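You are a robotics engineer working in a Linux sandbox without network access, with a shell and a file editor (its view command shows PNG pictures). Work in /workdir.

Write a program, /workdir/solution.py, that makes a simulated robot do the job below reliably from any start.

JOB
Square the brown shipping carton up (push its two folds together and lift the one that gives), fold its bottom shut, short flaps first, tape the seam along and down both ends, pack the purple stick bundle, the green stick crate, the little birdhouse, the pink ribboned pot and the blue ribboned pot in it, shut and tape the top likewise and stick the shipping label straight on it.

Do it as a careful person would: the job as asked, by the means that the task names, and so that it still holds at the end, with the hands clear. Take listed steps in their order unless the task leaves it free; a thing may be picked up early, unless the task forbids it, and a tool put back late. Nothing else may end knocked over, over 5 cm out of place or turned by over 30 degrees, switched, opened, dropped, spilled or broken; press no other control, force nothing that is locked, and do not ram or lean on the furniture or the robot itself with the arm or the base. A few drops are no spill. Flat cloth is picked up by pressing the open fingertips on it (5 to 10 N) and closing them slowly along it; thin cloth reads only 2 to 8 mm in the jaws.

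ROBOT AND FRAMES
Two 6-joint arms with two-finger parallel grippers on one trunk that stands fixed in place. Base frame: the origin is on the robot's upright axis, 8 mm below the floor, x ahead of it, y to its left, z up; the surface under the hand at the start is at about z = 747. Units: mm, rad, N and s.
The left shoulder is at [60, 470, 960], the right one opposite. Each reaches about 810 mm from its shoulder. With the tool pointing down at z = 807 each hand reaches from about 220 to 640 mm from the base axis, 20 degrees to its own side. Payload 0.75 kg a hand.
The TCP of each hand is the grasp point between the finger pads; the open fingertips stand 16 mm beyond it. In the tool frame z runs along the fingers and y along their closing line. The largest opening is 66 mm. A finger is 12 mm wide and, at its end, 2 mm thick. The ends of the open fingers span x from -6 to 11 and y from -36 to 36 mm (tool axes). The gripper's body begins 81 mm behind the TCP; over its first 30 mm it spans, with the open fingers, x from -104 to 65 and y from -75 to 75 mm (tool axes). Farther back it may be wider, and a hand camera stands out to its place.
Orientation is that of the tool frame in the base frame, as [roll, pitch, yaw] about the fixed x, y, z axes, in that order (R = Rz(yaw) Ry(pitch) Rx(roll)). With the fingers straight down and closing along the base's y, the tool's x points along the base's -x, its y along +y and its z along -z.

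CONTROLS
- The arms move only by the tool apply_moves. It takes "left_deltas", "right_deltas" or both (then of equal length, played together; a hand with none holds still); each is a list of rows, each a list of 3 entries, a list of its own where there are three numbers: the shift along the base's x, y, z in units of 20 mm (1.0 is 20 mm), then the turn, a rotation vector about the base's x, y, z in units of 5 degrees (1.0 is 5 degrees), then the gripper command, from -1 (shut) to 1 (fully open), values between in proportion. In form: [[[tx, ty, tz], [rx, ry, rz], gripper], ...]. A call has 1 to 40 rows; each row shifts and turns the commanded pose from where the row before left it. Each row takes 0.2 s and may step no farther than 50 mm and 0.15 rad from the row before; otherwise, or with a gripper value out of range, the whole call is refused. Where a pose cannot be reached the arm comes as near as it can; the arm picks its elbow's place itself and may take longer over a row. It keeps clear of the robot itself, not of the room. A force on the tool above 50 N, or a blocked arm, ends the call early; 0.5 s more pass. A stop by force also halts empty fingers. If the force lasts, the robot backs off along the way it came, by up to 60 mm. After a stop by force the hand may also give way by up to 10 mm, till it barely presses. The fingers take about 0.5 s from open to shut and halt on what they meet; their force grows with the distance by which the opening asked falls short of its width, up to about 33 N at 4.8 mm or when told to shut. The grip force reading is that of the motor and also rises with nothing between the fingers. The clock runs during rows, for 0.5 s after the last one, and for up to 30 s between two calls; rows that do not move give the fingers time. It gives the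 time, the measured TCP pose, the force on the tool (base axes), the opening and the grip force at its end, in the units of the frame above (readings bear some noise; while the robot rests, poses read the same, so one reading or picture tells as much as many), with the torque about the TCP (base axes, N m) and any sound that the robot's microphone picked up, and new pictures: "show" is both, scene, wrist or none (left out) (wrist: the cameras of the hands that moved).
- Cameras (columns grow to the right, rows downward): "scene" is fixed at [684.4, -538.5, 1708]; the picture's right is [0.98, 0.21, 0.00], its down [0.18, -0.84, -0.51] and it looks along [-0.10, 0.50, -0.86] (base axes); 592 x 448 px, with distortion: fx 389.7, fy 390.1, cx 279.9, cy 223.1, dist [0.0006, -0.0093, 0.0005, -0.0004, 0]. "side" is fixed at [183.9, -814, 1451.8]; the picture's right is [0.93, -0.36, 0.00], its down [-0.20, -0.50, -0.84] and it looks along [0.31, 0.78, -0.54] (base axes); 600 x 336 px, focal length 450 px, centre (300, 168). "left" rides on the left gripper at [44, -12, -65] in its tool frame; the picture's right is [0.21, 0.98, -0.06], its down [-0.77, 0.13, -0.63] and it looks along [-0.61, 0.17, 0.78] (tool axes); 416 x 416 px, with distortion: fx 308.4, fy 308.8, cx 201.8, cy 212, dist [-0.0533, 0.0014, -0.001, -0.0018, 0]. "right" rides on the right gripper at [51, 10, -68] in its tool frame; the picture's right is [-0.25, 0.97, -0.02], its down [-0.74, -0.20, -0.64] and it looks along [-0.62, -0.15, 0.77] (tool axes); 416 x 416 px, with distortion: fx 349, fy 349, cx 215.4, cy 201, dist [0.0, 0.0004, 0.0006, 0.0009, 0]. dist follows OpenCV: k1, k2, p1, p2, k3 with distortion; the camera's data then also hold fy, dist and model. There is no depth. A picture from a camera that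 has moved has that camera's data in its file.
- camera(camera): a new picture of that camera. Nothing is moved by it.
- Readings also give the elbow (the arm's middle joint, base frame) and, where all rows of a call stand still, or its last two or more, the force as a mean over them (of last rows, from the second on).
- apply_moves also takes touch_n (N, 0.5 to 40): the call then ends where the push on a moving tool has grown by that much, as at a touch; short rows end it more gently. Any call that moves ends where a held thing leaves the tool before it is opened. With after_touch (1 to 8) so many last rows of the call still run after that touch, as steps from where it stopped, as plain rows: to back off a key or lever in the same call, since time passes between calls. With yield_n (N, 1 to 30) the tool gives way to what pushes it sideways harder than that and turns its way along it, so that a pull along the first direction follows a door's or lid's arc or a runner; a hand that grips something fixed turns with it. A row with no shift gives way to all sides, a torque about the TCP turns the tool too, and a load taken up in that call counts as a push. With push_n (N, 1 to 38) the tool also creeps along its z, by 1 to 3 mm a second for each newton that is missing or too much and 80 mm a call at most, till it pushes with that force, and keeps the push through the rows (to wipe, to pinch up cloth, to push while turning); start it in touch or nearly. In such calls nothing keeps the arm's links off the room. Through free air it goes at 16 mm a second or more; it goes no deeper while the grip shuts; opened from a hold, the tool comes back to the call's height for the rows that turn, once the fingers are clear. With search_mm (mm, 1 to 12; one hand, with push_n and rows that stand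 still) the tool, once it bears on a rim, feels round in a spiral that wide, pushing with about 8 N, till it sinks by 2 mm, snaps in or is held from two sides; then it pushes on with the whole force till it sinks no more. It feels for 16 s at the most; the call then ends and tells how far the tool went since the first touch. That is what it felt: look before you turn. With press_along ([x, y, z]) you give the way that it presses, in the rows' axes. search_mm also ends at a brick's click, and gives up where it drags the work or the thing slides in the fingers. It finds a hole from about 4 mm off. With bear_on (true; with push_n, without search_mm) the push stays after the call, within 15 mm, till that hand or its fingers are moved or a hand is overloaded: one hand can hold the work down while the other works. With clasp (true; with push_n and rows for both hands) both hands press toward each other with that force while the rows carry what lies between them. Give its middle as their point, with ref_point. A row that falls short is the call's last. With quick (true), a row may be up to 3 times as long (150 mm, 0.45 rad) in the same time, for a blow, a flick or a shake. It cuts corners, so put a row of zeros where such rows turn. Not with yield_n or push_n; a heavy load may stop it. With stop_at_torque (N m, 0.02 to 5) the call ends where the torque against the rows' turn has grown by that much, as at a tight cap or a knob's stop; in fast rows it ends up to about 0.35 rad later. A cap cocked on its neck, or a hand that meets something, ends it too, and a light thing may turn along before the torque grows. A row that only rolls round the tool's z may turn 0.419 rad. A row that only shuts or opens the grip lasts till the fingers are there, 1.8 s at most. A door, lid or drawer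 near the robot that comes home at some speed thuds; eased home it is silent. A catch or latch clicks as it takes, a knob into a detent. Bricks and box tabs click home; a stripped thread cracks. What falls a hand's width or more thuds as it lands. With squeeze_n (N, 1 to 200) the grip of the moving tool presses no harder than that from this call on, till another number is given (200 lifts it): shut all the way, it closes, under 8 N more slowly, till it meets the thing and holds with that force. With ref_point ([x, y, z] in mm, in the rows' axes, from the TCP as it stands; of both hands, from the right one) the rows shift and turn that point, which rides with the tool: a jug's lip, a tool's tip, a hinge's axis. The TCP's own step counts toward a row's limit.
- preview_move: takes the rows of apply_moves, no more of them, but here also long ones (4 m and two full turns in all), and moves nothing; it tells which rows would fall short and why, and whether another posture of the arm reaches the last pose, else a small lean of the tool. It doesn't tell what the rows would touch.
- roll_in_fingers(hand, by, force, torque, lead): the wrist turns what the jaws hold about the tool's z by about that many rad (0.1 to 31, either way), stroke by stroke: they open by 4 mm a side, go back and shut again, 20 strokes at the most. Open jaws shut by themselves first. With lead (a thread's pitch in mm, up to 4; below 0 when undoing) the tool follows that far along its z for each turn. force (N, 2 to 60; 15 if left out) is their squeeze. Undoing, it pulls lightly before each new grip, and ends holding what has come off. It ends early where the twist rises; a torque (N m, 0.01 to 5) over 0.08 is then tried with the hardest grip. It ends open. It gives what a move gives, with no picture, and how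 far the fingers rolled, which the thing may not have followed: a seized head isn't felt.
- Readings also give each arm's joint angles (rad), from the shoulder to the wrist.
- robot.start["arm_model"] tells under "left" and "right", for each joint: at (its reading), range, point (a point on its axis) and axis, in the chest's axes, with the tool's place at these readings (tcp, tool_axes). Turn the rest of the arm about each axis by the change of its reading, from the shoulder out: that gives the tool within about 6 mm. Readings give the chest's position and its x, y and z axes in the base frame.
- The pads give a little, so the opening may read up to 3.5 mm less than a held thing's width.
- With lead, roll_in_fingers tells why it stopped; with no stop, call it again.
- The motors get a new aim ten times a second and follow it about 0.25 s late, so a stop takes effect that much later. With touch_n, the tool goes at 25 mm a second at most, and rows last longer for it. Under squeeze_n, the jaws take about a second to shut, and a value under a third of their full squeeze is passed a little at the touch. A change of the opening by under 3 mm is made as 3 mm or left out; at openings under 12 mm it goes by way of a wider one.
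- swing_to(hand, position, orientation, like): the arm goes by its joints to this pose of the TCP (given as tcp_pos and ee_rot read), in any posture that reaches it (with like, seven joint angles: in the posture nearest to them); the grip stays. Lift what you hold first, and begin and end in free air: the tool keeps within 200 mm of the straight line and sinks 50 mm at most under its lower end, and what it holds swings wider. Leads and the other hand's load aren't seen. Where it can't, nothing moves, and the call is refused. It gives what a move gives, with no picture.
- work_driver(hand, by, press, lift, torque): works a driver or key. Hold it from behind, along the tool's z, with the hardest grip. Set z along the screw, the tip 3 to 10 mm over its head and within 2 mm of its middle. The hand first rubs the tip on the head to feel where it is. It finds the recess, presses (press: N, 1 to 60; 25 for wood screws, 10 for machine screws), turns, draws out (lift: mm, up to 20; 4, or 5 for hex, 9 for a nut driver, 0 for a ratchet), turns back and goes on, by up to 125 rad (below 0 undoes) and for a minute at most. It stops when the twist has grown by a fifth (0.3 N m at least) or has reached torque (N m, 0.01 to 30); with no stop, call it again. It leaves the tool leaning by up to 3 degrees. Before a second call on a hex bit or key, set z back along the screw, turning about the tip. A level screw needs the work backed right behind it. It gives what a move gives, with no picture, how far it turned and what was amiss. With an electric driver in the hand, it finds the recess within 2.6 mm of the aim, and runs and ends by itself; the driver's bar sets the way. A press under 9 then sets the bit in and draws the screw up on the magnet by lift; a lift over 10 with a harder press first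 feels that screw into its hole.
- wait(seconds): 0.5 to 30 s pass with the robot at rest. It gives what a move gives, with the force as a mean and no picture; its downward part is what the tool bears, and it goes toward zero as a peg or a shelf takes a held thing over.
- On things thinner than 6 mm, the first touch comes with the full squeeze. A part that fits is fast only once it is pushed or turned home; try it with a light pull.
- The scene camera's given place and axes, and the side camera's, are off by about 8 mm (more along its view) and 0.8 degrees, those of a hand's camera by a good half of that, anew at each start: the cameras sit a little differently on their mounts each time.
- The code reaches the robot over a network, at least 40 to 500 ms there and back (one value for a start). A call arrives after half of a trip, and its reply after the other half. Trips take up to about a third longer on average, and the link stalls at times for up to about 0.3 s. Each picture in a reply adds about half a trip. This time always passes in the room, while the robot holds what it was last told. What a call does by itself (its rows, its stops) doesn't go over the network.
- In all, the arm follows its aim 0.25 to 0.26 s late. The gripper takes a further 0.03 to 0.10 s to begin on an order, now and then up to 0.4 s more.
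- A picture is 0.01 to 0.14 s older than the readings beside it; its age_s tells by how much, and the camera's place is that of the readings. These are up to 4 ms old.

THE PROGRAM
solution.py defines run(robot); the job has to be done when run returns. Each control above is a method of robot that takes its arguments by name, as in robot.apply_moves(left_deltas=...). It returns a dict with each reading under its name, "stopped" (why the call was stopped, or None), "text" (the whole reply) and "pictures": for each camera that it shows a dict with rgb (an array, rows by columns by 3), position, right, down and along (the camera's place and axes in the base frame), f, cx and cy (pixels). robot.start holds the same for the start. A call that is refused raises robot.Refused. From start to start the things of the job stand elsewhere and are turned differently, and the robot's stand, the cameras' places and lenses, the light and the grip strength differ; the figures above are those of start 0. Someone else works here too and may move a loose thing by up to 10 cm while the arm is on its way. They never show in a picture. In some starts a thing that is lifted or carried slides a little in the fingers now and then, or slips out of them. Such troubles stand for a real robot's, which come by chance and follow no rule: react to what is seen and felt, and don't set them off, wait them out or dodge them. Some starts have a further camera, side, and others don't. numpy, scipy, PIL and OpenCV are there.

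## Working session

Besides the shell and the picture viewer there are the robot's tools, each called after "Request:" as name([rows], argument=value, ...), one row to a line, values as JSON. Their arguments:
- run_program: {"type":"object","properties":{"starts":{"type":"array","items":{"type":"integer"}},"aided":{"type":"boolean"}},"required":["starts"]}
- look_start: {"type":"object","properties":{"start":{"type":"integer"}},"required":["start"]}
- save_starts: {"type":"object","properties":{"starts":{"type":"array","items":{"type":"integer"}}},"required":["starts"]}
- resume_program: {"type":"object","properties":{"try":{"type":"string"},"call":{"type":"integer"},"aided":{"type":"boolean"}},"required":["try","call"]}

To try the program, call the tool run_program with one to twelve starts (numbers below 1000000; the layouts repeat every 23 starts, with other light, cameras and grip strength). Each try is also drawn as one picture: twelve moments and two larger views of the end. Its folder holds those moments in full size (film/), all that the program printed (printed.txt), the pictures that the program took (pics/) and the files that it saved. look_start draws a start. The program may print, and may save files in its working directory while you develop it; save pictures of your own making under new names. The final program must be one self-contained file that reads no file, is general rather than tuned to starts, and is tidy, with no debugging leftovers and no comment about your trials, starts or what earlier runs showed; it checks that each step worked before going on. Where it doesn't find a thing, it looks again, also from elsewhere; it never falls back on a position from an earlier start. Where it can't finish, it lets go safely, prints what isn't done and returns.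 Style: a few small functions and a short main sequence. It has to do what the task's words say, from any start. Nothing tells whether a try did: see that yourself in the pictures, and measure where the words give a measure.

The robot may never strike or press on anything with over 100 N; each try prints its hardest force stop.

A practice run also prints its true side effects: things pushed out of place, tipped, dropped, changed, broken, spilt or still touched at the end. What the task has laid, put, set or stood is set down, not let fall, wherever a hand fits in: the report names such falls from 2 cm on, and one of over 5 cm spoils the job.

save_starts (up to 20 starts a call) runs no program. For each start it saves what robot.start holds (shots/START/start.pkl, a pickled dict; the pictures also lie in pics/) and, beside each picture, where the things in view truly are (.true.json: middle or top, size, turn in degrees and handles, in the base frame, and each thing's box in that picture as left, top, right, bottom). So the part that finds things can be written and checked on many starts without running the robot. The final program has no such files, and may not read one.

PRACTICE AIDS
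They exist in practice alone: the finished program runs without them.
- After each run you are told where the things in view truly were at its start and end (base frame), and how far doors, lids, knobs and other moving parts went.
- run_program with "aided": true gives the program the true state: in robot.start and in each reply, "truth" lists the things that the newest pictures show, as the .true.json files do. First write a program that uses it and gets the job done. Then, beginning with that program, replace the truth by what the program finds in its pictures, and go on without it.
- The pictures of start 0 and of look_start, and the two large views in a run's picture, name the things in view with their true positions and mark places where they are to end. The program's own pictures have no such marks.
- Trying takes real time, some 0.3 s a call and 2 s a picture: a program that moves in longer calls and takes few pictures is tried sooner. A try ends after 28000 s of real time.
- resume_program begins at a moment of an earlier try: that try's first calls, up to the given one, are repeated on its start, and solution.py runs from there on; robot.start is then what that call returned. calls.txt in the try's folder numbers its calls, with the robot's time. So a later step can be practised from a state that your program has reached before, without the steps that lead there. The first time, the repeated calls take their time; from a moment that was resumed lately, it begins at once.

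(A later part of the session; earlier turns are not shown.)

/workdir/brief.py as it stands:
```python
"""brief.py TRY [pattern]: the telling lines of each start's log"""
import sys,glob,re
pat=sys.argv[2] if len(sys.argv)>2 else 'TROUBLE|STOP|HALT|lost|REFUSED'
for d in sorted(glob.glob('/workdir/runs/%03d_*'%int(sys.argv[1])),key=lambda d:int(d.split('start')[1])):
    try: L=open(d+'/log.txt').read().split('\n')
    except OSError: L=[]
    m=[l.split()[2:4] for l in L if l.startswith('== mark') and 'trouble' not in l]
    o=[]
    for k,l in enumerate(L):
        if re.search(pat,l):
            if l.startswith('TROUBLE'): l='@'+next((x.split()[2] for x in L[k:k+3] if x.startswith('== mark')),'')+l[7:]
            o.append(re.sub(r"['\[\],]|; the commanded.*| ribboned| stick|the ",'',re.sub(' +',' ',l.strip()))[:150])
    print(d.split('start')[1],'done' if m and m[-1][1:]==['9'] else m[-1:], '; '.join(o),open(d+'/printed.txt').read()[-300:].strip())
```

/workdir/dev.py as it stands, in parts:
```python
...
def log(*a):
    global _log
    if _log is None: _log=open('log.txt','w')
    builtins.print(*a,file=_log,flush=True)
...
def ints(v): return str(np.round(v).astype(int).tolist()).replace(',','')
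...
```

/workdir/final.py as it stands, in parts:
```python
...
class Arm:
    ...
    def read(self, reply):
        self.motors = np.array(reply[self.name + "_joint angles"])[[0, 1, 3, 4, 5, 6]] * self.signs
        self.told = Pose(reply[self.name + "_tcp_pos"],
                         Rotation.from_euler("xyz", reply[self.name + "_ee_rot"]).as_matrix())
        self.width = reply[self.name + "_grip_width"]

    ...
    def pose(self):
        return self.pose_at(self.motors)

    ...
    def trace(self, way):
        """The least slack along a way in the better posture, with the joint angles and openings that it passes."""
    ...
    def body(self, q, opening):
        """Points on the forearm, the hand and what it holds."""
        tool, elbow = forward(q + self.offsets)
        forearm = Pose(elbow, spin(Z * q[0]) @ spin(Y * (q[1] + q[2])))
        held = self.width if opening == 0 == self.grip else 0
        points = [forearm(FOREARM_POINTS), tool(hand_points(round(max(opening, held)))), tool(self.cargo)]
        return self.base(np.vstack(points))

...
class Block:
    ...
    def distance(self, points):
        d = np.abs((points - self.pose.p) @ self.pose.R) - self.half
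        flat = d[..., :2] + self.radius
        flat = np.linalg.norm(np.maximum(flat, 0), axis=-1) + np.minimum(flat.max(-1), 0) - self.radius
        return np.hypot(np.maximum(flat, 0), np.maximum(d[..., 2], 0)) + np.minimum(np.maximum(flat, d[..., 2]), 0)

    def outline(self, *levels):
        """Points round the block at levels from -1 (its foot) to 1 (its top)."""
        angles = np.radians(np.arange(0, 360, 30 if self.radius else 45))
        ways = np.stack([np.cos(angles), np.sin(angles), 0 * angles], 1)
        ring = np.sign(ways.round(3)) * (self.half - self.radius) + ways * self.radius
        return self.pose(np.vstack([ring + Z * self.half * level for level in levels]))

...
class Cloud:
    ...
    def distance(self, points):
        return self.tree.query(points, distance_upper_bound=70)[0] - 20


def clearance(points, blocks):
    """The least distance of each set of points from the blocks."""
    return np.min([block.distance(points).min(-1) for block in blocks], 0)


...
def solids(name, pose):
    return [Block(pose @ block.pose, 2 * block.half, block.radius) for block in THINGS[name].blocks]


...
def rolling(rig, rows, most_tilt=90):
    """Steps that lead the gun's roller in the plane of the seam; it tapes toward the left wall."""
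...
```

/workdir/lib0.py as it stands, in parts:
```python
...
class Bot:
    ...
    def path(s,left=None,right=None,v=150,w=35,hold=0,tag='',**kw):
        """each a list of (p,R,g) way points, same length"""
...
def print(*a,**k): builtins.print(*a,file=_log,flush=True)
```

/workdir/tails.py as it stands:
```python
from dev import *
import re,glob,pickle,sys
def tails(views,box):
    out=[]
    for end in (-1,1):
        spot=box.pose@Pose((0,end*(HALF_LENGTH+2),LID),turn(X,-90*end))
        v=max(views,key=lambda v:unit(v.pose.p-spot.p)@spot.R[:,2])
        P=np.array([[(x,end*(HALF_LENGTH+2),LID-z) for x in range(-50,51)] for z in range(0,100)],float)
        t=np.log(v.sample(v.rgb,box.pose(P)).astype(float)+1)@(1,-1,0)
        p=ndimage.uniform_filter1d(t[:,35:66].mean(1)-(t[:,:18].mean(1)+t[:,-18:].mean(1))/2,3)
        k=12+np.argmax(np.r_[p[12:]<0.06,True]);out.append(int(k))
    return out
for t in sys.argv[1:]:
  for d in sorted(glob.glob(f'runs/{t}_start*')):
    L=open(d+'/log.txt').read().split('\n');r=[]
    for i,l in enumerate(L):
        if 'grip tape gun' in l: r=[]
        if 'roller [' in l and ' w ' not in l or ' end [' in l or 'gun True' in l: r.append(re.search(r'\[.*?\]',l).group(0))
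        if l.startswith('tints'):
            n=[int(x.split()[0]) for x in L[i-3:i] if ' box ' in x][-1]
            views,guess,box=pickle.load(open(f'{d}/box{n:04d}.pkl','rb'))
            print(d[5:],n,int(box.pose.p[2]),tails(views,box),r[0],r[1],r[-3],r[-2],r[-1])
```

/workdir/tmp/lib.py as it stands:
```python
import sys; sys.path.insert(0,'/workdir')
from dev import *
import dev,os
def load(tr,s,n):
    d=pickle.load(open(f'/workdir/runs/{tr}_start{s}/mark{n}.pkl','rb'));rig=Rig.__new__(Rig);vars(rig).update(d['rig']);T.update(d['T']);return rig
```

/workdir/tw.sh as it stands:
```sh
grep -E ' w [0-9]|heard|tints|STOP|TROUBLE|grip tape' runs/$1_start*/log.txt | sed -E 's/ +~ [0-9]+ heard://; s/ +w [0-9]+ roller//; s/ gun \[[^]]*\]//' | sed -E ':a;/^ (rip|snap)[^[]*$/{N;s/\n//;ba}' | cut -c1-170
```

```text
truly, parts that move: brown shipping carton back bottom flap turns from 90 (shut) to 0 (open) degrees: 0 at the start, -4.4 to 90.3 on the way, 90 at the end; brown shipping carton back wall turns from 90 (shut) to 0 (open) degrees: 178 at the start, 90.4 to 178 on the way, 90.5 at the end; brown shipping carton front bottom flap turns from 90 (shut) to 0 (open) degrees: 0 at the start, 0 to 90.3 on the way, 90 at the end; brown shipping carton left bottom flap turns from 90 (shut) to 0 (open) degrees: 0 at the start, -0.2 to 97.1 on the way, 89.7 at the end; brown shipping carton left wall turns from 90 (shut) to 0 (open) degrees: 2 at the start, 2 to 89.6 on the way, 89.5 at the end; brown shipping carton back top flap turns from 90 (shut) to 0 (open) degrees: 0 at the start, -82.4 to 90.3 on the way, 90.2 at the end; brown shipping carton front top flap turns from 90 (shut) to 0 (open) degrees: 0 at the start, -81.2 to 90.3 on the way, 90.2 at the end;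 brown shipping carton left top flap turns from 90 (shut) to 0 (open) degrees: 0 at the start, -75.1 to 94.8 on the way, 89.9 at the end

start 117: the program ran to its end; ended at 2539 s after 1194 calls; force stops 0; side effects: none; picture: runs/159_start117/film.png
truly, at the start (base frame, mm): purple stick bundle middle [250.0, 453.0, 745.0], turned 4.0 degrees; brown shipping carton inside top [237.0, 195.0, 821.0], turned -79.0 degrees; green stick crate middle [447.0, 301.0, 749.0], turned 70.0 degrees; little birdhouse middle [378.0, 403.0, 764.0], turned 108.0 degrees; pink ribboned pot middle [431.0, 450.0, 763.0], turned 63.0 degrees; blue ribboned pot middle [526.0, 440.0, 763.0], turned -73.0 degrees; shipping label middle [713.0, -205.0, 808.0], turned -102.0 degrees; brown shipping carton back wall middle [314.0, 37.0, 744.0], turned to 178.0 degrees (shut 90.0, open 0.0); brown shipping carton back bottom flap middle [222.0, 19.0, 744.0], turned to 0.0 degrees (shut 90.0, open 0.0); brown shipping carton back top flap middle [406.0, 55.0, 744.0], turned to 0.0 degrees (shut 90.0, open 0.0); brown shipping carton front bottom flap middle [188.0, 185.0, 735.0], turned to 0.0 degrees (shut 90.0, open 0.0); brown shipping carton left wall middle [274.0, 238.0, 742.0], turned to 2.0 degrees (shut 90.0, open 0.0); red tape gun middle [437.0, -189.0, 762.0], turned 89.0 degrees; brown shipping carton left bottom flap middle [185.0, 220.0, 742.0], turned to 0.0 degrees (shut 90.0, open 0.0); brown shipping carton front top flap middle [372.0, 222.0, 735.0], turned to 0.0 degrees (shut 90.0, open 0.0); brown shipping carton left top flap middle [362.0, 256.0, 742.0], turned to 0.0 degrees (shut 90.0, open 0.0)
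truly, at the end (base frame, mm): purple stick bundle middle [366.0, -31.0, 752.0], turned -72.0 degrees; green stick crate middle [457.0, -51.0, 756.0], turned -177.0 degrees; little birdhouse middle [429.0, -139.0, 771.0], turned 20.0 degrees; pink ribboned pot middle [323.0, -60.0, 770.0], turned -75.0 degrees; blue ribboned pot middle [413.0, 0.0, 769.0], turned -35.0 degrees; shipping label middle [364.0, -71.0, 838.0], turned 50.0 degrees; teal satin reel middle [419.0, -451.0, 741.0], turned -86.0 degrees; orange satin reel middle [427.0, -529.0, 741.0], turned -86.0 degrees; ribbon post middle [430.0, -634.0, 787.0], turned -86.0 degrees; brown shipping carton back top flap middle [366.0, -82.0, 836.0], turned to 90.1 degrees (shut 90.0, open 0.0); brown shipping carton back wall middle [338.0, -115.0, 785.0], turned to 90.9 degrees (shut 90.0, open 0.0); brown shipping carton right top flap middle [453.0, -99.0, 832.0], turned to 89.9 degrees (shut 90.0, open 0.0)
truly, parts that move: brown shipping carton back wall turns from 90 (shut) to 0 (open) degrees: 178 at the start, 90.7 to 178 on the way, 90.9 at the end; brown shipping carton back bottom flap turns from 90 (shut) to 0 (open) degrees: 0 at the start, -3.9 to 90.3 on the way, 90 at the end; brown shipping carton back top flap turns from 90 (shut) to 0 (open) degrees: 0 at the start, -79.2 to 90.3 on the way, 90.1 at the end; brown shipping carton front bottom flap turns from 90 (shut) to 0 (open) degrees: 0 at the start, 0 to 90.3 on the way, 90 at the end; brown shipping carton left wall turns from 90 (shut) to 0 (open) degrees: 2 at the start, 2 to 89.3 on the way, 89.1 at the end; brown shipping carton left bottom flap turns from 90 (shut) to 0 (open) degrees: 0 at the start, 0 to 93.3 on the way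, 89.7 at the end; brown shipping carton front top flap turns from 90 (shut) to 0 (open) degrees: 0 at the start, -78.4 to 90.3 on the way, 90.1 at the end; brown shipping carton left top flap turns from 90 (shut) to 0 (open) degrees: 0 at the start, -74.5 to 93.2 on the way, 89.9 at the end

start 118: the program ran to its end; ended at 2461 s after 1078 calls; force stops 0; side effects: none; picture: runs/159_start118/film.png
truly, at the start (base frame, mm): brown shipping carton middle [426.0, 45.0, 751.0], turned -79.0 degrees; purple stick bundle middle [480.0, 260.0, 762.0], turned 16.0 degrees; brown shipping carton inside top [382.0, 36.0, 838.0], turned -79.0 degrees; green stick crate middle [330.0, 310.0, 766.0], turned 40.0 degrees; little birdhouse middle [627.0, 61.0, 781.0], turned -77.0 degrees; pink ribboned pot middle [587.0, 408.0, 780.0], turned 41.0 degrees; blue ribboned pot middle [626.0, 169.0, 780.0], turned 161.0 degrees; shipping label middle [665.0, -301.0, 825.0], turned -83.0 degrees; brown shipping carton back bottom flap middle [368.0, -140.0, 761.0], turned to 0.0 degrees (shut 90.0, open 0.0); brown shipping carton front bottom flap middle [334.0, 26.0, 751.0], turned to 0.0 degrees (shut 90.0, open 0.0); brown shipping carton left bottom flap middle [331.0, 61.0, 758.0], turned to 0.0 degrees (shut 90.0, open 0.0); brown shipping carton back wall middle [460.0, -122.0, 761.0], turned to 178.0 degrees (shut 90.0, open 0.0); brown shipping carton right bottom flap middle [378.0, -174.0, 754.0], turned to -0.0 degrees (shut 90.0, open 0.0); brown shipping carton left wall middle [419.0, 79.0, 758.0], turned to 2.0 degrees (shut 90.0, open 0.0); brown shipping carton back top flap middle [552.0, -103.0, 761.0], turned to 0.0 degrees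 (shut 90.0, open 0.0); brown shipping carton front top flap middle [518.0, 63.0, 751.0], turned to 0.0 degrees (shut 90.0, open 0.0)
truly, at the end (base frame, mm): brown shipping carton middle [454.0, 16.0, 802.0], turned -41.0 degrees; purple stick bundle middle [438.0, -48.0, 768.0], turned -7.0 degrees; brown shipping carton inside top [398.0, -50.0, 758.0], turned -41.0 degrees; green stick crate middle [333.0, -9.0, 773.0], turned 151.0 degrees; little birdhouse middle [406.0, 4.0, 787.0], turned -41.0 degrees; pink ribboned pot middle [435.0, -134.0, 787.0], turned -30.0 degrees; blue ribboned pot middle [360.0, -86.0, 784.0], turned 60.0 degrees; shipping label middle [368.0, -79.0, 855.0], turned 50.0 degrees; teal satin reel middle [423.0, -540.0, 758.0], turned -39.0 degrees; red tape gun middle [448.0, -306.0, 779.0], turned -14.0 degrees; brown shipping carton back top flap middle [371.0, -85.0, 853.0], turned to 90.1 degrees (shut 90.0, open 0.0); brown shipping carton back wall middle [343.0, -117.0, 802.0], turned to 91.0 degrees (shut 90.0, open 0.0); orange satin reel middle [439.0, -660.0, 758.0], turned -119.0 degrees; brown shipping carton right top flap middle [458.0, -103.0, 849.0], turned to 89.8 degrees (shut 90.0, open 0.0)
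truly, parts that move: brown shipping carton back bottom flap turns from 90 (shut) to 0 (open) degrees: 0 at the start, -4 to 90.3 on the way, 90 at the end; brown shipping carton front bottom flap turns from 90 (shut) to 0 (open) degrees: 0 at the start, -0.4 to 90.3 on the way, 90 at the end; brown shipping carton left bottom flap turns from 90 (shut) to 0 (open) degrees: 0 at the start, 0 to 95.2 on the way, 89.7 at the end; brown shipping carton back wall turns from 90 (shut) to 0 (open) degrees: 178 at the start, 90.8 to 178 on the way, 91 at the end; brown shipping carton right bottom flap turns from 90 (shut) to 0 (open) degrees: -0 at the start, -0 to 99 on the way, 89.7 at the end; brown shipping carton left wall turns from 90 (shut) to 0 (open) degrees: 2 at the start, 2 to 89.2 on the way, 89 at the end; brown shipping carton back top flap turns from 90 (shut) to 0 (open) degrees: 0 at the start, -81 to 90.3 on the way, 90.1 at the end; brown shipping carton front top flap turns from 90 (shut) to 0 (open) degrees: 0 at the start, -83.2 to 90.3 on the way, 90.1 at the end

start 119: the program ran to its end; ended at 2684 s after 1351 calls; force stops 0; side effects: none; picture: runs/159_start119/film.png
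truly, at the start (base frame, mm): brown shipping carton middle [439.0, -19.0, 734.0], turned -89.0 degrees; purple stick bundle middle [437.0, 184.0, 744.0], turned 126.0 degrees; brown shipping carton inside top [394.0, -19.0, 821.0], turned -89.0 degrees; green stick crate middle [398.0, 299.0, 748.0], turned 15.0 degrees; little birdhouse middle [543.0, 166.0, 763.0], turned 143.0 degrees; pink ribboned pot middle [657.0, 174.0, 763.0], turned -171.0 degrees; blue ribboned pot middle [551.0, 295.0, 763.0], turned -49.0 degrees; shipping label middle [634.0, -390.0, 807.0], turned -94.0 degrees; brown shipping carton back bottom flap middle [347.0, -190.0, 744.0], turned to 0.0 degrees (shut 90.0, open 0.0); brown shipping carton front bottom flap middle [345.0, -20.0, 734.0], turned to 0.0 degrees (shut 90.0, open 0.0); brown shipping carton back wall middle [441.0, -188.0, 744.0], turned to 178.0 degrees (shut 90.0, open 0.0); brown shipping carton left bottom flap middle [348.0, 16.0, 741.0], turned to 0.0 degrees (shut 90.0, open 0.0); brown shipping carton left wall middle [438.0, 17.0, 741.0], turned to 2.0 degrees (shut 90.0, open 0.0); brown shipping carton back top flap middle [534.0, -187.0, 744.0], turned to 0.0 degrees (shut 90.0, open 0.0); brown shipping carton front top flap middle [532.0, -17.0, 734.0], turned to 0.0 degrees (shut 90.0, open 0.0); brown shipping carton left top flap middle [528.0, 18.0, 741.0], turned to 0.0 degrees (shut 90.0, open 0.0)
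truly, at the end (base frame, mm): brown shipping carton middle [438.0, 18.0, 785.0], turned -41.0 degrees; brown shipping carton inside top [381.0, -48.0, 740.0], turned -41.0 degrees; green stick crate middle [314.0, -30.0, 755.0], turned 18.0 degrees; little birdhouse middle [369.0, 15.0, 770.0], turned -135.0 degrees; pink ribboned pot middle [428.0, -99.0, 770.0], turned 155.0 degrees; blue ribboned pot middle [348.0, -83.0, 766.0], turned -165.0 degrees; shipping label middle [353.0, -79.0, 838.0], turned 50.0 degrees; red tape gun middle [421.0, -380.0, 761.0], turned 8.0 degrees; teal satin reel middle [395.0, -628.0, 740.0], turned -95.0 degrees; brown shipping carton back top flap middle [355.0, -83.0, 835.0], turned to 90.2 degrees (shut 90.0, open 0.0); brown shipping carton back wall middle [327.0, -116.0, 785.0], turned to 91.2 degrees (shut 90.0, open 0.0); brown shipping carton right top flap middle [441.0, -101.0, 831.0], turned to 89.9 degrees (shut 90.0, open 0.0); orange satin reel middle [394.0, -706.0, 740.0], turned -95.0 degrees
truly, parts that move: brown shipping carton back bottom flap turns from 90 (shut) to 0 (open) degrees: 0 at the start, -3.5 to 90.3 on the way, 90 at the end; brown shipping carton front bottom flap turns from 90 (shut) to 0 (open) degrees: 0 at the start, 0 to 90.3 on the way, 90 at the end; brown shipping carton back wall turns from 90 (shut) to 0 (open) degrees: 178 at the start, 91.1 to 178 on the way, 91.2 at the end; brown shipping carton left bottom flap turns from 90 (shut) to 0 (open) degrees: 0 at the start, -0.8 to 100.3 on the way, 89.7 at the end; brown shipping carton left wall turns from 90 (shut) to 0 (open) degrees: 2 at the start, 2 to 88.9 on the way, 88.8 at the end; brown shipping carton back top flap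 turns from 90 (shut) to 0 (open) degrees: 0 at the start, -83.3 to 90.3 on the way, 90.2 at the end; brown shipping carton front top flap turns from 90 (shut) to 0 (open) degrees: 0 at the start, -82.5 to 90.3 on the way, 90.2 at the end; brown shipping carton left top flap turns from 90 (shut) to 0 (open) degrees: 0 at the start, -75.9 to 95.7 on the way, 89.9 at the end

start 126: the program ran to its end; ended at 2526 s after 1238 calls; force stops 0; side effects: pc carton back top is still touched; pc carton front top is still touched; pc gun is still touched; picture: runs/159_start126/film.png
truly, at the start (base frame, mm): brown shipping carton middle [464.0, 150.0, 738.0], turned -89.0 degrees; purple stick bundle middle [642.0, 385.0, 748.0], turned 125.0 degrees; brown shipping carton inside top [420.0, 150.0, 825.0], turned -89.0 degrees; green stick crate middle [304.0, 442.0, 752.0], turned -94.0 degrees; little birdhouse middle [466.0, 471.0, 767.0], turned -131.0 degrees; pink ribboned pot middle [507.0, 379.0, 767.0], turned -117.0 degrees; blue ribboned pot middle [675.0, 169.0, 767.0], turned -46.0 degrees; shipping label middle [673.0, -260.0, 811.0], turned -89.0 degrees; brown shipping carton back bottom flap middle [374.0, -21.0, 748.0], turned to 0.0 degrees (shut 90.0, open 0.0); brown shipping carton back wall middle [468.0, -19.0, 748.0], turned to 178.0 degrees (shut 90.0, open 0.0); brown shipping carton front bottom flap middle [370.0, 148.0, 738.0], turned to 0.0 degrees (shut 90.0, open 0.0); brown shipping carton left bottom flap middle [374.0, 184.0, 745.0], turned to 0.0 degrees (shut 90.0, open 0.0); brown shipping carton left wall middle [463.0, 186.0, 745.0], turned to 2.0 degrees (shut 90.0, open 0.0); brown shipping carton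 back top flap middle [562.0, -17.0, 748.0], turned to 0.0 degrees (shut 90.0, open 0.0); brown shipping carton front top flap middle [558.0, 152.0, 738.0], turned to 0.0 degrees (shut 90.0, open 0.0); red tape gun middle [432.0, -259.0, 765.0], turned 48.0 degrees
truly, at the end (base frame, mm): brown shipping carton middle [446.0, 13.0, 789.0], turned -40.0 degrees; purple stick bundle middle [446.0, -62.0, 755.0], turned 170.0 degrees; brown shipping carton inside top [391.0, -54.0, 744.0], turned -40.0 degrees; green stick crate middle [329.0, -25.0, 759.0], turned 4.0 degrees; little birdhouse middle [422.0, -131.0, 774.0], turned -176.0 degrees; pink ribboned pot middle [406.0, -4.0, 772.0], turned -94.0 degrees; blue ribboned pot middle [348.0, -88.0, 772.0], turned -139.0 degrees; shipping label middle [673.0, -260.0, 811.0], turned -89.0 degrees; brown shipping carton left top flap middle [332.0, -4.0, 835.0], turned to 90.0 degrees (shut 90.0, open 0.0); red tape gun middle [601.0, -217.0, 889.0], turned 142.0 degrees; brown shipping carton front top flap middle [419.0, -20.0, 839.0], turned to 90.3 degrees (shut 90.0, open 0.0); brown shipping carton back top flap middle [365.0, -89.0, 839.0], turned to 90.3 degrees (shut 90.0, open 0.0); brown shipping carton left wall middle [298.0, 23.0, 789.0], turned to 89.0 degrees (shut 90.0, open 0.0); brown shipping carton left bottom flap middle [332.0, -4.0, 742.0], turned to 89.7 degrees (shut 90.0, open 0.0); brown shipping carton back wall middle [338.0, -123.0, 789.0], turned to 91.0 degrees (shut 90.0, open 0.0); brown shipping carton front bottom flap middle [419.0, -20.0, 738.0], turned to 90.0 degrees (shut 90.0, open 0.0)
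truly, parts that move: brown shipping carton back bottom flap turns from 90 (shut) to 0 (open) degrees: 0 at the start, -4.3 to 90.3 on the way, 90 at the end; brown shipping carton back wall turns from 90 (shut) to 0 (open) degrees: 178 at the start, 90.7 to 178 on the way, 91 at the end; brown shipping carton front bottom flap turns from 90 (shut) to 0 (open) degrees: 0 at the start, 0 to 90.3 on the way, 90 at the end; brown shipping carton left bottom flap turns from 90 (shut) to 0 (open) degrees: 0 at the start, 0 to 97.5 on the way, 89.7 at the end; brown shipping carton left wall turns from 90 (shut) to 0 (open) degrees: 2 at the start, 2 to 89.3 on the way, 89 at the end; brown shipping carton back top flap turns from 90 (shut) to 0 (open) degrees: 0 at the start, -82.4 to 90.3 on the way, 90.3 at the end; brown shipping carton front top flap turns from 90 (shut) to 0 (open) degrees: 0 at the start, -82.4 to 90.3 on the way, 90.3 at the end; brown shipping carton left top flap turns from 90 (shut) to 0 (open) degrees: 0 at the start, -76.3 to 96 on the way, 90 at the end

start 130: the program ran to its end; ended at 1360 s after 647 calls; force stops 0; side effects: none; picture: runs/159_start130/film.png
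truly, at the start (base frame, mm): brown shipping carton middle [430.0, 166.0, 739.0], turned -83.0 degrees; purple stick bundle middle [391.0, 466.0, 749.0], turned -142.0 degrees; brown shipping carton inside top [385.0, 161.0, 825.0], turned -83.0 degrees; green stick crate middle [623.0, 100.0, 753.0], turned -50.0 degrees; little birdhouse middle [326.0, 334.0, 768.0], turned 167.0 degrees; pink ribboned pot middle [628.0, 271.0, 767.0], turned -175.0 degrees; blue ribboned pot middle [523.0, 345.0, 767.0], turned 66.0 degrees; shipping label middle [676.0, -223.0, 812.0], turned -83.0 degrees; ribbon post middle [510.0, -630.0, 791.0], turned -83.0 degrees; orange satin reel middle [517.0, -542.0, 745.0], turned -124.0 degrees; teal satin reel middle [446.0, -472.0, 745.0], turned -117.0 degrees; stick tray middle [701.0, -516.0, 749.0], turned -81.0 degrees; brown shipping carton left wall middle [426.0, 201.0, 746.0], turned to 2.0 degrees (shut 90.0, open 0.0); brown shipping carton left top flap middle [515.0, 212.0, 746.0], turned to 0.0 degrees (shut 90.0, open 0.0); brown shipping carton left bottom flap middle [336.0, 191.0, 746.0], turned to 0.0 degrees (shut 90.0, open 0.0); brown shipping carton front top flap middle [523.0, 177.0, 739.0], turned to 0.0 degrees (shut 90.0, open 0.0)
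truly, at the end (base frame, mm): brown shipping carton middle [375.0, -78.0, 873.0], turned -30.0 degrees; purple stick bundle middle [391.0, 466.0, 749.0], turned -142.0 degrees; brown shipping carton inside top [418.0, -3.0, 918.0], turned -30.0 degrees; green stick crate middle [623.0, 100.0, 753.0], turned -50.0 degrees; little birdhouse middle [326.0, 334.0, 768.0], turned 167.0 degrees; pink ribboned pot middle [628.0, 271.0, 767.0], turned -175.0 degrees; blue ribboned pot middle [523.0, 345.0, 767.0], turned 66.0 degrees; shipping label middle [676.0, -223.0, 812.0], turned -83.0 degrees; teal satin reel middle [446.0, -472.0, 745.0], turned -117.0 degrees; red tape gun middle [467.0, -295.0, 766.0], turned -8.0 degrees; orange satin reel middle [517.0, -542.0, 745.0], turned -124.0 degrees; brown shipping carton left wall middle [314.0, 57.0, 873.0], turned to 88.5 degrees (shut 90.0, open 0.0); brown shipping carton left bottom flap middle [351.0, 34.0, 920.0], turned to 90.0 degrees (shut 90.0, open 0.0); brown shipping carton front bottom flap middle [396.0, -41.0, 924.0], turned to 90.2 degrees (shut 90.0, open 0.0); ribbon post middle [510.0, -630.0, 791.0], turned -83.0 degrees
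truly, parts that move: brown shipping carton left wall turns from 90 (shut) to 0 (open) degrees: 2 at the start, 2 to 88.8 on the way, 88.5 at the end; brown shipping carton left top flap turns from 90 (shut) to 0 (open) degrees: 0 at the start, 0 to 0 on the way, 0 at the end; brown shipping carton left bottom flap turns from 90 (shut) to 0 (open) degrees: 0 at the start, -0.6 to 90 on the way, 90 at the end; brown shipping carton front top flap turns from 90 (shut) to 0 (open) degrees: 0 at the start, -0.3 to 1.2 on the way, -0.2 at the end; brown shipping carton front bottom flap turns from 90 (shut) to 0 (open) degrees: 0 at the start, -1.5 to 90.3 on the way, 90.2 at the end; brown shipping carton back wall turns from 90 (shut) to 0 (open) degrees: 178 at the start, 91.2 to 178 on the way, 91.5 at the end; brown shipping carton back bottom flap turns from 90 (shut) to 0 (open) degrees: 0 at the start, -4.4 to 90.3 on the way, 90.2 at the end; brown shipping carton back top flap turns from 90 (shut) to 0 (open) degrees: 0 at the start, 0 to 2.8 on the way, 2.8 at the end

start 135: the program ran to its end; ended at 2731 s after 1159 calls; force stops 0; side effects: none; picture: runs/159_start135/film.png
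truly, at the start (base frame, mm): brown shipping carton middle [458.0, 158.0, 749.0], turned -87.0 degrees; purple stick bundle middle [251.0, 405.0, 759.0], turned -99.0 degrees; brown shipping carton inside top [413.0, 156.0, 836.0], turned -87.0 degrees; green stick crate middle [340.0, 338.0, 763.0], turned -150.0 degrees; little birdhouse middle [537.0, 339.0, 778.0], turned 109.0 degrees; pink ribboned pot middle [451.0, 423.0, 778.0], turned -64.0 degrees; blue ribboned pot middle [614.0, 267.0, 778.0], turned 35.0 degrees; shipping label middle [663.0, -253.0, 823.0], turned -84.0 degrees; brown shipping carton back bottom flap middle [373.0, -17.0, 759.0], turned to 0.0 degrees (shut 90.0, open 0.0); brown shipping carton left bottom flap middle [366.0, 188.0, 756.0], turned to 0.0 degrees (shut 90.0, open 0.0); brown shipping carton back wall middle [467.0, -12.0, 759.0], turned to 178.0 degrees (shut 90.0, open 0.0); brown shipping carton left wall middle [456.0, 193.0, 756.0], turned to 2.0 degrees (shut 90.0, open 0.0); brown shipping carton front bottom flap middle [364.0, 153.0, 749.0], turned to 0.0 degrees (shut 90.0, open 0.0); brown shipping carton left top flap middle [546.0, 198.0, 756.0], turned to 0.0 degrees (shut 90.0, open 0.0); red tape gun middle [426.0, -252.0, 776.0], turned 37.0 degrees; brown shipping carton back top flap middle [560.0, -7.0, 759.0], turned to 0.0 degrees (shut 90.0, open 0.0)
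truly, at the end (base frame, mm): brown shipping carton middle [443.0, 33.0, 800.0], turned -45.0 degrees; purple stick bundle middle [399.0, -83.0, 766.0], turned -76.0 degrees; brown shipping carton inside top [381.0, -28.0, 755.0], turned -45.0 degrees; green stick crate middle [326.0, 17.0, 771.0], turned -47.0 degrees; little birdhouse middle [463.0, -56.0, 786.0], turned 75.0 degrees; pink ribboned pot middle [339.0, -57.0, 783.0], turned 170.0 degrees; blue ribboned pot middle [407.0, 12.0, 781.0], turned 71.0 degrees; shipping label middle [346.0, -50.0, 852.0], turned 45.0 degrees; teal satin reel middle [475.0, -478.0, 755.0], turned -84.0 degrees; red tape gun middle [427.0, -250.0, 776.0], turned 37.0 degrees; orange satin reel middle [489.0, -555.0, 755.0], turned -84.0 degrees; brown shipping carton back top flap middle [351.0, -60.0, 850.0], turned to 90.2 degrees (shut 90.0, open 0.0); brown shipping carton back wall middle [320.0, -90.0, 800.0], turned to 90.5 degrees (shut 90.0, open 0.0); ribbon post middle [496.0, -660.0, 801.0], turned -84.0 degrees
truly, parts that move: brown shipping carton back bottom flap turns from 90 (shut) to 0 (open) degrees: 0 at the start, -3.5 to 90.3 on the way, 90 at the end; brown shipping carton left bottom flap turns from 90 (shut) to 0 (open) degrees: 0 at the start, 0 to 97.4 on the way, 89.7 at the end; brown shipping carton back wall turns from 90 (shut) to 0 (open) degrees: 178 at the start, 90.4 to 178 on the way, 90.5 at the end; brown shipping carton left wall turns from 90 (shut) to 0 (open) degrees: 2 at the start, 2 to 89.6 on the way, 89.5 at the end; brown shipping carton front bottom flap turns from 90 (shut) to 0 (open) degrees: 0 at the start, 0 to 90.3 on the way, 90 at the end; brown shipping carton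 left top flap turns from 90 (shut) to 0 (open) degrees: 0 at the start, -74.9 to 94.3 on the way, 89.9 at the end; brown shipping carton back top flap turns from 90 (shut) to 0 (open) degrees: 0 at the start, -82 to 90.3 on the way, 90.2 at the end; brown shipping carton front top flap turns from 90 (shut) to 0 (open) degrees: 0 at the start, -80.2 to 90.3 on the way, 90.1 at the end
```

```bash
cd /workdir; python3 brief.py 159 'TROUBLE|HALT|lost|STOP.*force|slide' | cut -c1-220; python3 tails.py 159 | cut -c1-40
```

```text
105 done @381 tape gun finds no room on table seal10 tape_seam137 put_back70; @482 tape gun finds no room on table seal10 tape_seam137 put_back70; @587 tape gun finds no room on table seal10 tape_seam137 put_back70; slid
110 [['817', '6']] @339 no tape comes off roll run_tape121 tape_wall97 lay_tape90; @943 no tape comes off roll run_tape121 tape_wall97 lay_tape90; lost at -5 2 30; @972 tape gun slipped from fingers run_tape118 take_gun4
111 [['563', '5']] @375 no tape comes off roll run_tape121 tape_wall97 lay_tape90; slide -3 51 0; @762 right arm has no room for its work pack94 stow68 pick_up105 approach39 plan103 choose124; @802 goods find no room in 
114 done @233 right arm has no room for its work square_up77 slide_flat143 approach39 clasped138 choose124 
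115 done @968 tape gun finds no room on table seal10 tape_seam137 put_back70 
116 done  
117 [['1093', '8']] lost at 1 0 66; @728 pink pot slipped from fingers pack94 stow69 hoist134 go68 move55 play36 lose45; slide 0 110 0; @1099 carton is not where it was tidy_up17 slide_carton124 reach_carton245 expect23;
118 done  
119 done @183 purple bundle is not where it was make_room104 <genexpr>104 put_aside81 pick_up107 close_in92 expect23; @1132 tape does not cover seam and both ends seal10 tape_seam139 expect23 
126 [['836', '6']] slide -8 91 0; @965 no tape comes off roll run_tape121 tape_wall97 lay_tape90; @1016 no tape comes off roll run_tape121 tape_wall97 lay_tape90; @1073 no tape comes off roll run_tape121 tape_wall97 lay_
130 [['472', '4']] slide -2 102 0; @493 right arm has no room for its work turn_over185 lay_down172 choose124; slide -45 85 0; @545 right arm has no room for its work turn_over185 lay_down172 choose124; slide -44 78 0; @
135 done slide -8 71 0; slide 0 110 0 
159_start105 726 884 [71, 57] [-1 -186 2
159_start105 1353 800 [100, 100] [2 -184
159_start110 438 876 [65, 68] [5 -184 34
159_start111 487 874 [62, 67] [9 -183 32
159_start114 544 878 [65, 64] [12 -185 3
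159_start114 1109 794 [100, 100] [19 -18
159_start115 404 885 [63, 65] [18 -186 3
159_start115 1096 801 [100, 100] [0 -182
159_start116 444 888 [61, 66] [4 -186 28
159_start116 1040 805 [100, 100] [5 -185
159_start117 431 875 [70, 69] [13 -189 3
159_start117 1017 791 [66, 100] [13 -189
159_start118 441 887 [66, 68] [4 -178 34
159_start118 998 804 [100, 100] [3 -182 
159_start119 538 872 [63, 61] [11 -184 3
159_start119 1131 788 [100, 24] [5 -183 
159_start119 1243 788 [100, 100] [7 -184
159_start126 426 874 [62, 62] [1 -184 31
159_start130 472 877 [60, 63] [8 -183 30
159_start135 452 885 [64, 63] [14 -184 3
159_start135 1037 801 [45, 100] [10 -181
```

```bash
cd /workdir && for s in 110 111 126; do echo == $s; grep -E "true roller|heard|   roller|TROUBLE|STOP.*force|lost|tints|grip tape" runs/159_start$s/log.txt | sed -E 's/ +~ [0-9]+ heard: //; s/ +roller / /; s/ \[.[a-z_0-9]+.,.*//' | tr '\n' ' ' | sed -E 's/ [0-9]+ grip tape gun right/\n/g' | cut -c1-330; echo; done
```

```text
== 110
318 grip tape gun right 21.7    true [4 -183 33] rip  [3 -136 -41] 0.0 1  [0 -135 -23] 0.0 1  [0 -134 -22] 0.1 1.25  [1 -133 -20] 0.1 1.5 TROUBLE no tape comes off the roll rip snap
 21.7    true [5 -184 34] rip  [2 -136 -44] 0.0 1 rip  [0 -133 -25] 0.0 1 rip rip rip, rip, rip  [-4 -43 11] 0.0 1 rip, rip  [0 21 11] 0.0 1 rip, rip, rip rip, rip  [-2 156 6] 0.0 1 rip  [1 140 -12] 0.0 1 rip  [1 139 -44] 0.0 snap tints [21 21 21 20 20 21 17]
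 21.7    true [6 -184 35] rip  [1 -134 -41] 0.0 1  [0 -134 -23] 0.0 1  [0 -133 -21] 0.1 1.25  [0 -132 -19] 0.1 1.5 TROUBLE no tape comes off the roll rip snap
 21.7 lost at [-5 2 30] TROUBLE the tape gun slipped from the fingers
 21.7    true [6 -183 33] rip  [3 -135 -40] 0.0 1  [0 -133 -24] 0.0 1  [0 -132 -23] 0.1 1.25  [0 -131 -21] 0.1 1.5 TROUBLE no tape comes off the roll rip snap !! STOP call 1036 stopped in row 9 (right hand): the force on the tool passed its limit at 50 N (the readings are from after the TROUBLE stopped in row 9 (right hand): the

== 111
356 grip tape gun right 21.6    true [7 -176 24]  [1 -135 -34] 1.2 1  [1 -134 -32] 1.6 1.25  [1 -132 -28] 1.6 1.5 TROUBLE no tape comes off the roll rip snap
 21.6    true [9 -183 32] rip  [2 -135 -42] 0.0 1 rip  [0 -133 -24] 0.4 1 rip rip rip, rip, rip  [-1 -43 15] 0.0 1 rip, rip  [1 22 15] 0.0 1 rip, rip, rip rip, rip  [1 155 8] 0.0 1 rip  [4 140 -10] 0.0 1 rip  [3 140 -42] 0.0 snap tints [20 21 18 19 18 19 17] TROUBLE the right arm has no room for its work TROUBLE the goods find n

== 126
154 grip tape gun right 21.8
 21.8    true [1 -184 31] rip  [1 -133 -36] 0.7 1 rip  [0 -131 -16] 0.9 1 rip rip rip rip, rip, rip  [-2 -40 15] 0.0 1 rip, rip  [-1 24 15] 0.0 1 rip, rip rip, rip  [0 156 6] 0.0 1 rip  [2 134 -11] 0.0 1 rip  [1 134 -45] 0.0 snap tints [20 21 20 19 19 18 16]
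 21.8    true [2 -183 32] rip  [8 -136 -24] 0.0 1  [1 -132 -20] 0.5 1  [3 -129 -12] 1.1 1.25  [2 -127 -7] 1.4 1.5 TROUBLE no tape comes off the roll rip snap
 21.8    true [0 -181 28] rip  [9 -137 -24] 0.0 1  [1 -131 -21] 0.7 1  [1 -127 -11] 1.4 1.25  [1 -127 -4] 1.8 1.5 TROUBLE no tape comes off the roll rip snap
 21.8    true [-1 -183 28] rip  [8 -137 -23] 0.0 1  [2 -132 -20] 0.5 1  [2 -129 -11] 1.1 1.25  [2 -129 -8] 1.2 1.5 TROUBLE no tape comes off the roll rip snap
 21.8    true [-1 -181 32] rip  [9 -136 -20] 0.0 1  [1 -132 -17] 0.5 1  [2 -130 -11] 1.1 1.25  [3 -128 -7] 1.2 1.5 TROUBLE no tape comes off the roll rip snap TROUBLE no tape comes off the roll
 21.8    true [1 -180 30] rip  [10 -136 -23] 0.0 1  [2 -131 -20] 0.7 1  [4 -128 -10] 1.4 1.25  [3 -127 -6] 1.6 1.5 TROUBLE no tape comes off the roll 
```

```bash
cd /workdir && for s in 130 117; do echo == $s; grep -v "unsettled\|true " runs/159_start$s/log.txt | sed -n -E '/== mark (472|1093) /,$p' | cut -c1-130 | head -22; grep "^back" runs/159_start$s/log.txt; done; echo == 111;  grep -v "unsettled\|true " runs/159_start111/log.txt | sed -n -E '/stowage/,$p' | cut -c1-150 | head -32; grep aside runs/159_start111/log.txt
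```

```text
== 130
== mark 472 4 shutting and taping its bottom 317s clock 993
slide [-2 102 0]
475 near 0.87
492 box [431 -18 877] moved [46 -86] 22 shear 0 [90 90 83 90] 0.98 4
TROUBLE the right arm has no room for its work ['turn_over185', 'lay_down172', 'choose124']
== mark 493 trouble
521 box [430 -17 877] moved [-1 1] 0 shear 0 [87 90 84 90] 0.97 4
slide [-45 85 0]
527 near 0.95
544 box [430 -12 877] moved [45 -80] 21 shear 0 [90 90 82 90] 0.98 4
TROUBLE the right arm has no room for its work ['turn_over185', 'lay_down172', 'choose124']
== mark 545 trouble
569 box [429 -10 877] moved [-1 1] 1 shear 0 [87 90 85 90] 0.98 4
slide [-44 78 0]
573 near 0.95
589 box [426 -7 877] moved [41 -75] 19 shear 0 [90 90 82 90] 0.98 4
TROUBLE the right arm has no room for its work ['turn_over185', 'lay_down172', 'choose124']
== mark 590 trouble
615 box [424 -6 877] moved [-2 1] 0 shear 0 [89 90 86 90] 0.98 4
slide [-39 74 0]
618 near 0.95
637 box [423 -5 877] moved [38 -74] 18 shear 0 [90 90 82 90] 0.98 4
back [17 -56] -10
== 117
== mark 1093 8 sticking the label on 162s clock 2334
slide [0 110 0]
1098 near 0.59
TROUBLE the carton is not where it was ['tidy_up17', 'slide_carton124', 'reach_carton245', 'expect23']
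== mark 1099 trouble
1121 box [395 -48 791] moved [0 0] 0 shear 0 [90 90 90 90] 0.82 4
slide [0 110 0]
1126 near 0.59
TROUBLE the carton is not where it was ['tidy_up17', 'slide_carton124', 'reach_carton245', 'expect23']
== mark 1127 trouble
1151 box [395 -48 791] moved [0 0] -0 shear 0 [90 90 90 90] 0.82 4
slide [0 110 0]
1158 near 0.60
TROUBLE the carton is not where it was ['tidy_up17', 'slide_carton124', 'reach_carton245', 'expect23']
== mark 1159 trouble
1180 box [395 -48 791] moved [-1 0] 0 shear 0 [90 90 90 90] 0.82 4
slide [0 110 0]
1187 near 0.57
TROUBLE the carton is not where it was ['tidy_up17', 'slide_carton124', 'reach_carton245', 'expect23']
== mark 1188 trouble
HALT Trouble('the carton is not where it was') [16, 6, 121, 52, 17, 124, 245, 23]
back [-36 -94] 65
back [80 -56] -21
== 111
stowage 7.0 l-30[24 -48 -60]0.08 l-15[-12 60 135]0.11 r-30[-36 -72 -135]0.14 l-30[48 12 -30]0.21 l-30[-48 12 -150]0.27
661 saw purple stick bundle [288 305 738] -73 0.66 err [1 -1]
   closer 0.74 [-0.  -0.4]
   lag [-1.  -1.   1.9] centred 0.9
671 grip purple stick bundle left 28.8
   stowed True [6 0 13] tilt 0
698 box [377 -46 791] moved [0 -1] -0 shear 0 [-43 -38 -41 -38] 0.97 4
705 saw green stick crate [378 315 738] 36 0.90 err [1 -1]
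   closer 0.91 [-0.2  0.6]
   lag [-1.3  3.1  1.6] centred -4.0
717 grip green stick crate left 46.8
   stowed True [0 2 17] tilt 0
746 box [376 -46 791] moved [-1 1] 0 shear 0 [-42 -38 -41 -39] 0.97 4
756 saw little birdhouse [572 80 738] 118 0.00 err [-27 137]
761 saw+ little birdhouse [598 -62 738] 64 0.89 err [-2 -5]
TROUBLE the right arm has no room for its work ['pack94', 'stow68', 'pick_up105', 'approach39', 'plan103', 'choose124']
== mark 762 trouble
787 box [377 -46 791] moved [0 0] 0 shear 0 [-43 -38 -41 -39] 0.97 4
790 saw+ little birdhouse [597 -60 738] 63 0.93 err [-2 -2]
797 saw+ pink ribboned pot [603 195 738] 0 0.95 err [1 -2]
801 saw+ blue ribboned pot [539 293 738] 0 0.97 err [1 -1]
TROUBLE the goods find no room in the carton ['pack92', 'stowage63']
== mark 802 trouble
830 box [377 -46 791] moved [0 0] -0 shear 0 [-44 -38 -42 -38] 0.97 4
833 saw+ little birdhouse [599 -60 738] 64 0.92 err [-1 -2]
840 saw+ pink ribboned pot [603 195 738] 0 0.94 err [2 -2]
845 saw+ blue ribboned pot [539 293 738] 0 0.97 err [2 -2]
TROUBLE the goods find no room in the carton ['pack92', 'stowage63']
== mark 846 trouble
871 box [376 -46 791] moved [0 0] 0 shear 0 [-44 -38 -41 -39] 0.97 4
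874 saw+ little birdhouse [598 -61 738] 64 0.92 err [-1 -3]
879 saw+ pink ribboned pot [603 196 738] 0 0.95 err [2 -1]
aside little birdhouse right [621 -37] to [629 -145] 10
aside little birdhouse right [632 -144] to [632 -153] 10
```

```bash
cd /workdir && ls runs/159_start126/pics | grep scene | head -3; ls runs/159_start130/pics | grep scene | head -2; cat > tmp/q7.py <<'EOF'
from lib import *
for d in sorted(glob.glob('/workdir/runs/159_start*')+glob.glob('/workdir/runs/149_start*')):
    L=open(d+'/log.txt').read();tr,s=os.path.basename(d).split('_start');m=re.search(r'== mark (\d+) 7 ',L) or (s=='126' and [0,965])
    if not m: continue
    rig=load(tr,s,m[1]);b=rig.carton;r=rig.right
    r.held='tape gun';r.hold=GUN_GRIP;r.cargo=np.vstack([k.outline(-1,1) for k in solids('tape gun',GUN_GRIP.inv)]);r.grip=0;r.width=22;rig.room.pop('tape gun',0)
    o=[]
    for tilt in (-42,-50,-58):
        rows=r.trace(rolling(rig,[(-175,-41,tilt),(-136,-41,tilt)]))[1];pts=np.vstack([r.body(*row) for row in rows])
        c={n:clearance(pts,k) for n,k in rig.room.items() if n not in('carton',*GOODS)};n=min(c,key=c.get)
        p=pts[np.argmin(np.min([k.distance(pts) for k in rig.room[n]],0))]
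        o.append(f"{n} {c[n]:.0f} {ints(p)}")
    print(s,int(s)%23,ints(b.pose.p),round(b.pose.yaw),*o,sep=' | ')
EOF
cd tmp; python3 q7.py
```

```text
000_scene.json
000_scene.png
1027_scene.json
000_scene.json
000_scene.png
103 | 11 | [390 -47 788] | 48 | label -17 [636 -229 785] | label -32 [653 -244 779] | label -32 [664 -255 779]
108 | 16 | [388 -46 794] | 51 | label 46 [637 -282 832] | table 31 [641 -213 773] | table 14 [622 -197 756]
82 | 13 | [386 -44 799] | 48 | label 16 [659 -251 837] | label 4 [660 -252 814] | label -1 [664 -256 818]
93 | 1 | [391 -51 802] | 53 | label 28 [610 -353 851] | label 7 [613 -355 825] | label -4 [640 -375 821]
97 | 5 | [393 -48 784] | 49 | label -6 [625 -282 797] | label -8 [637 -292 799] | label -16 [636 -291 775]
98 | 6 | [390 -49 788] | 47 | table 46 [536 -145 782] | label 28 [613 -381 837] | label 6 [615 -383 807]
99 | 7 | [396 -49 787] | 51 | label -3 [669 -234 800] | label -8 [681 -244 802] | label -12 [680 -243 778]
105 | 13 | [393 -50 801] | 50 | label 12 [663 -239 813] | label -3 [674 -249 815] | label -4 [678 -253 819]
114 | 22 | [395 -51 795] | 49 | label -10 [662 -245 808] | label -15 [624 -286 786] | label -30 [636 -296 786]
115 | 0 | [394 -49 802] | 53 | board 7 [674 -225 814] | board -3 [673 -224 793] | label -15 [613 -355 799]
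116 | 1 | [391 -50 805] | 48 | label 27 [593 -356 854] | label 2 [581 -374 829] | label -4 [621 -381 824]
117 | 2 | [395 -48 791] | 50 | label -10 [666 -237 804] | label -12 [665 -236 782] | label -14 [661 -234 761]
118 | 3 | [392 -48 804] | 50 | label -11 [609 -264 801] | label -26 [626 -279 795] | label -32 [638 -288 795]
119 | 4 | [386 -48 789] | 49 | label 26 [598 -347 838] | label 1 [601 -349 812] | label -16 [601 -349 787]
126 | 11 | [391 -47 791] | 51 | label -19 [646 -217 788] | label -32 [663 -231 782] | label -32 [675 -241 782]
135 | 20 | [384 -49 801] | 46 | label -20 [623 -241 799] | label -32 [639 -257 793] | label -32 [650 -268 792]
```

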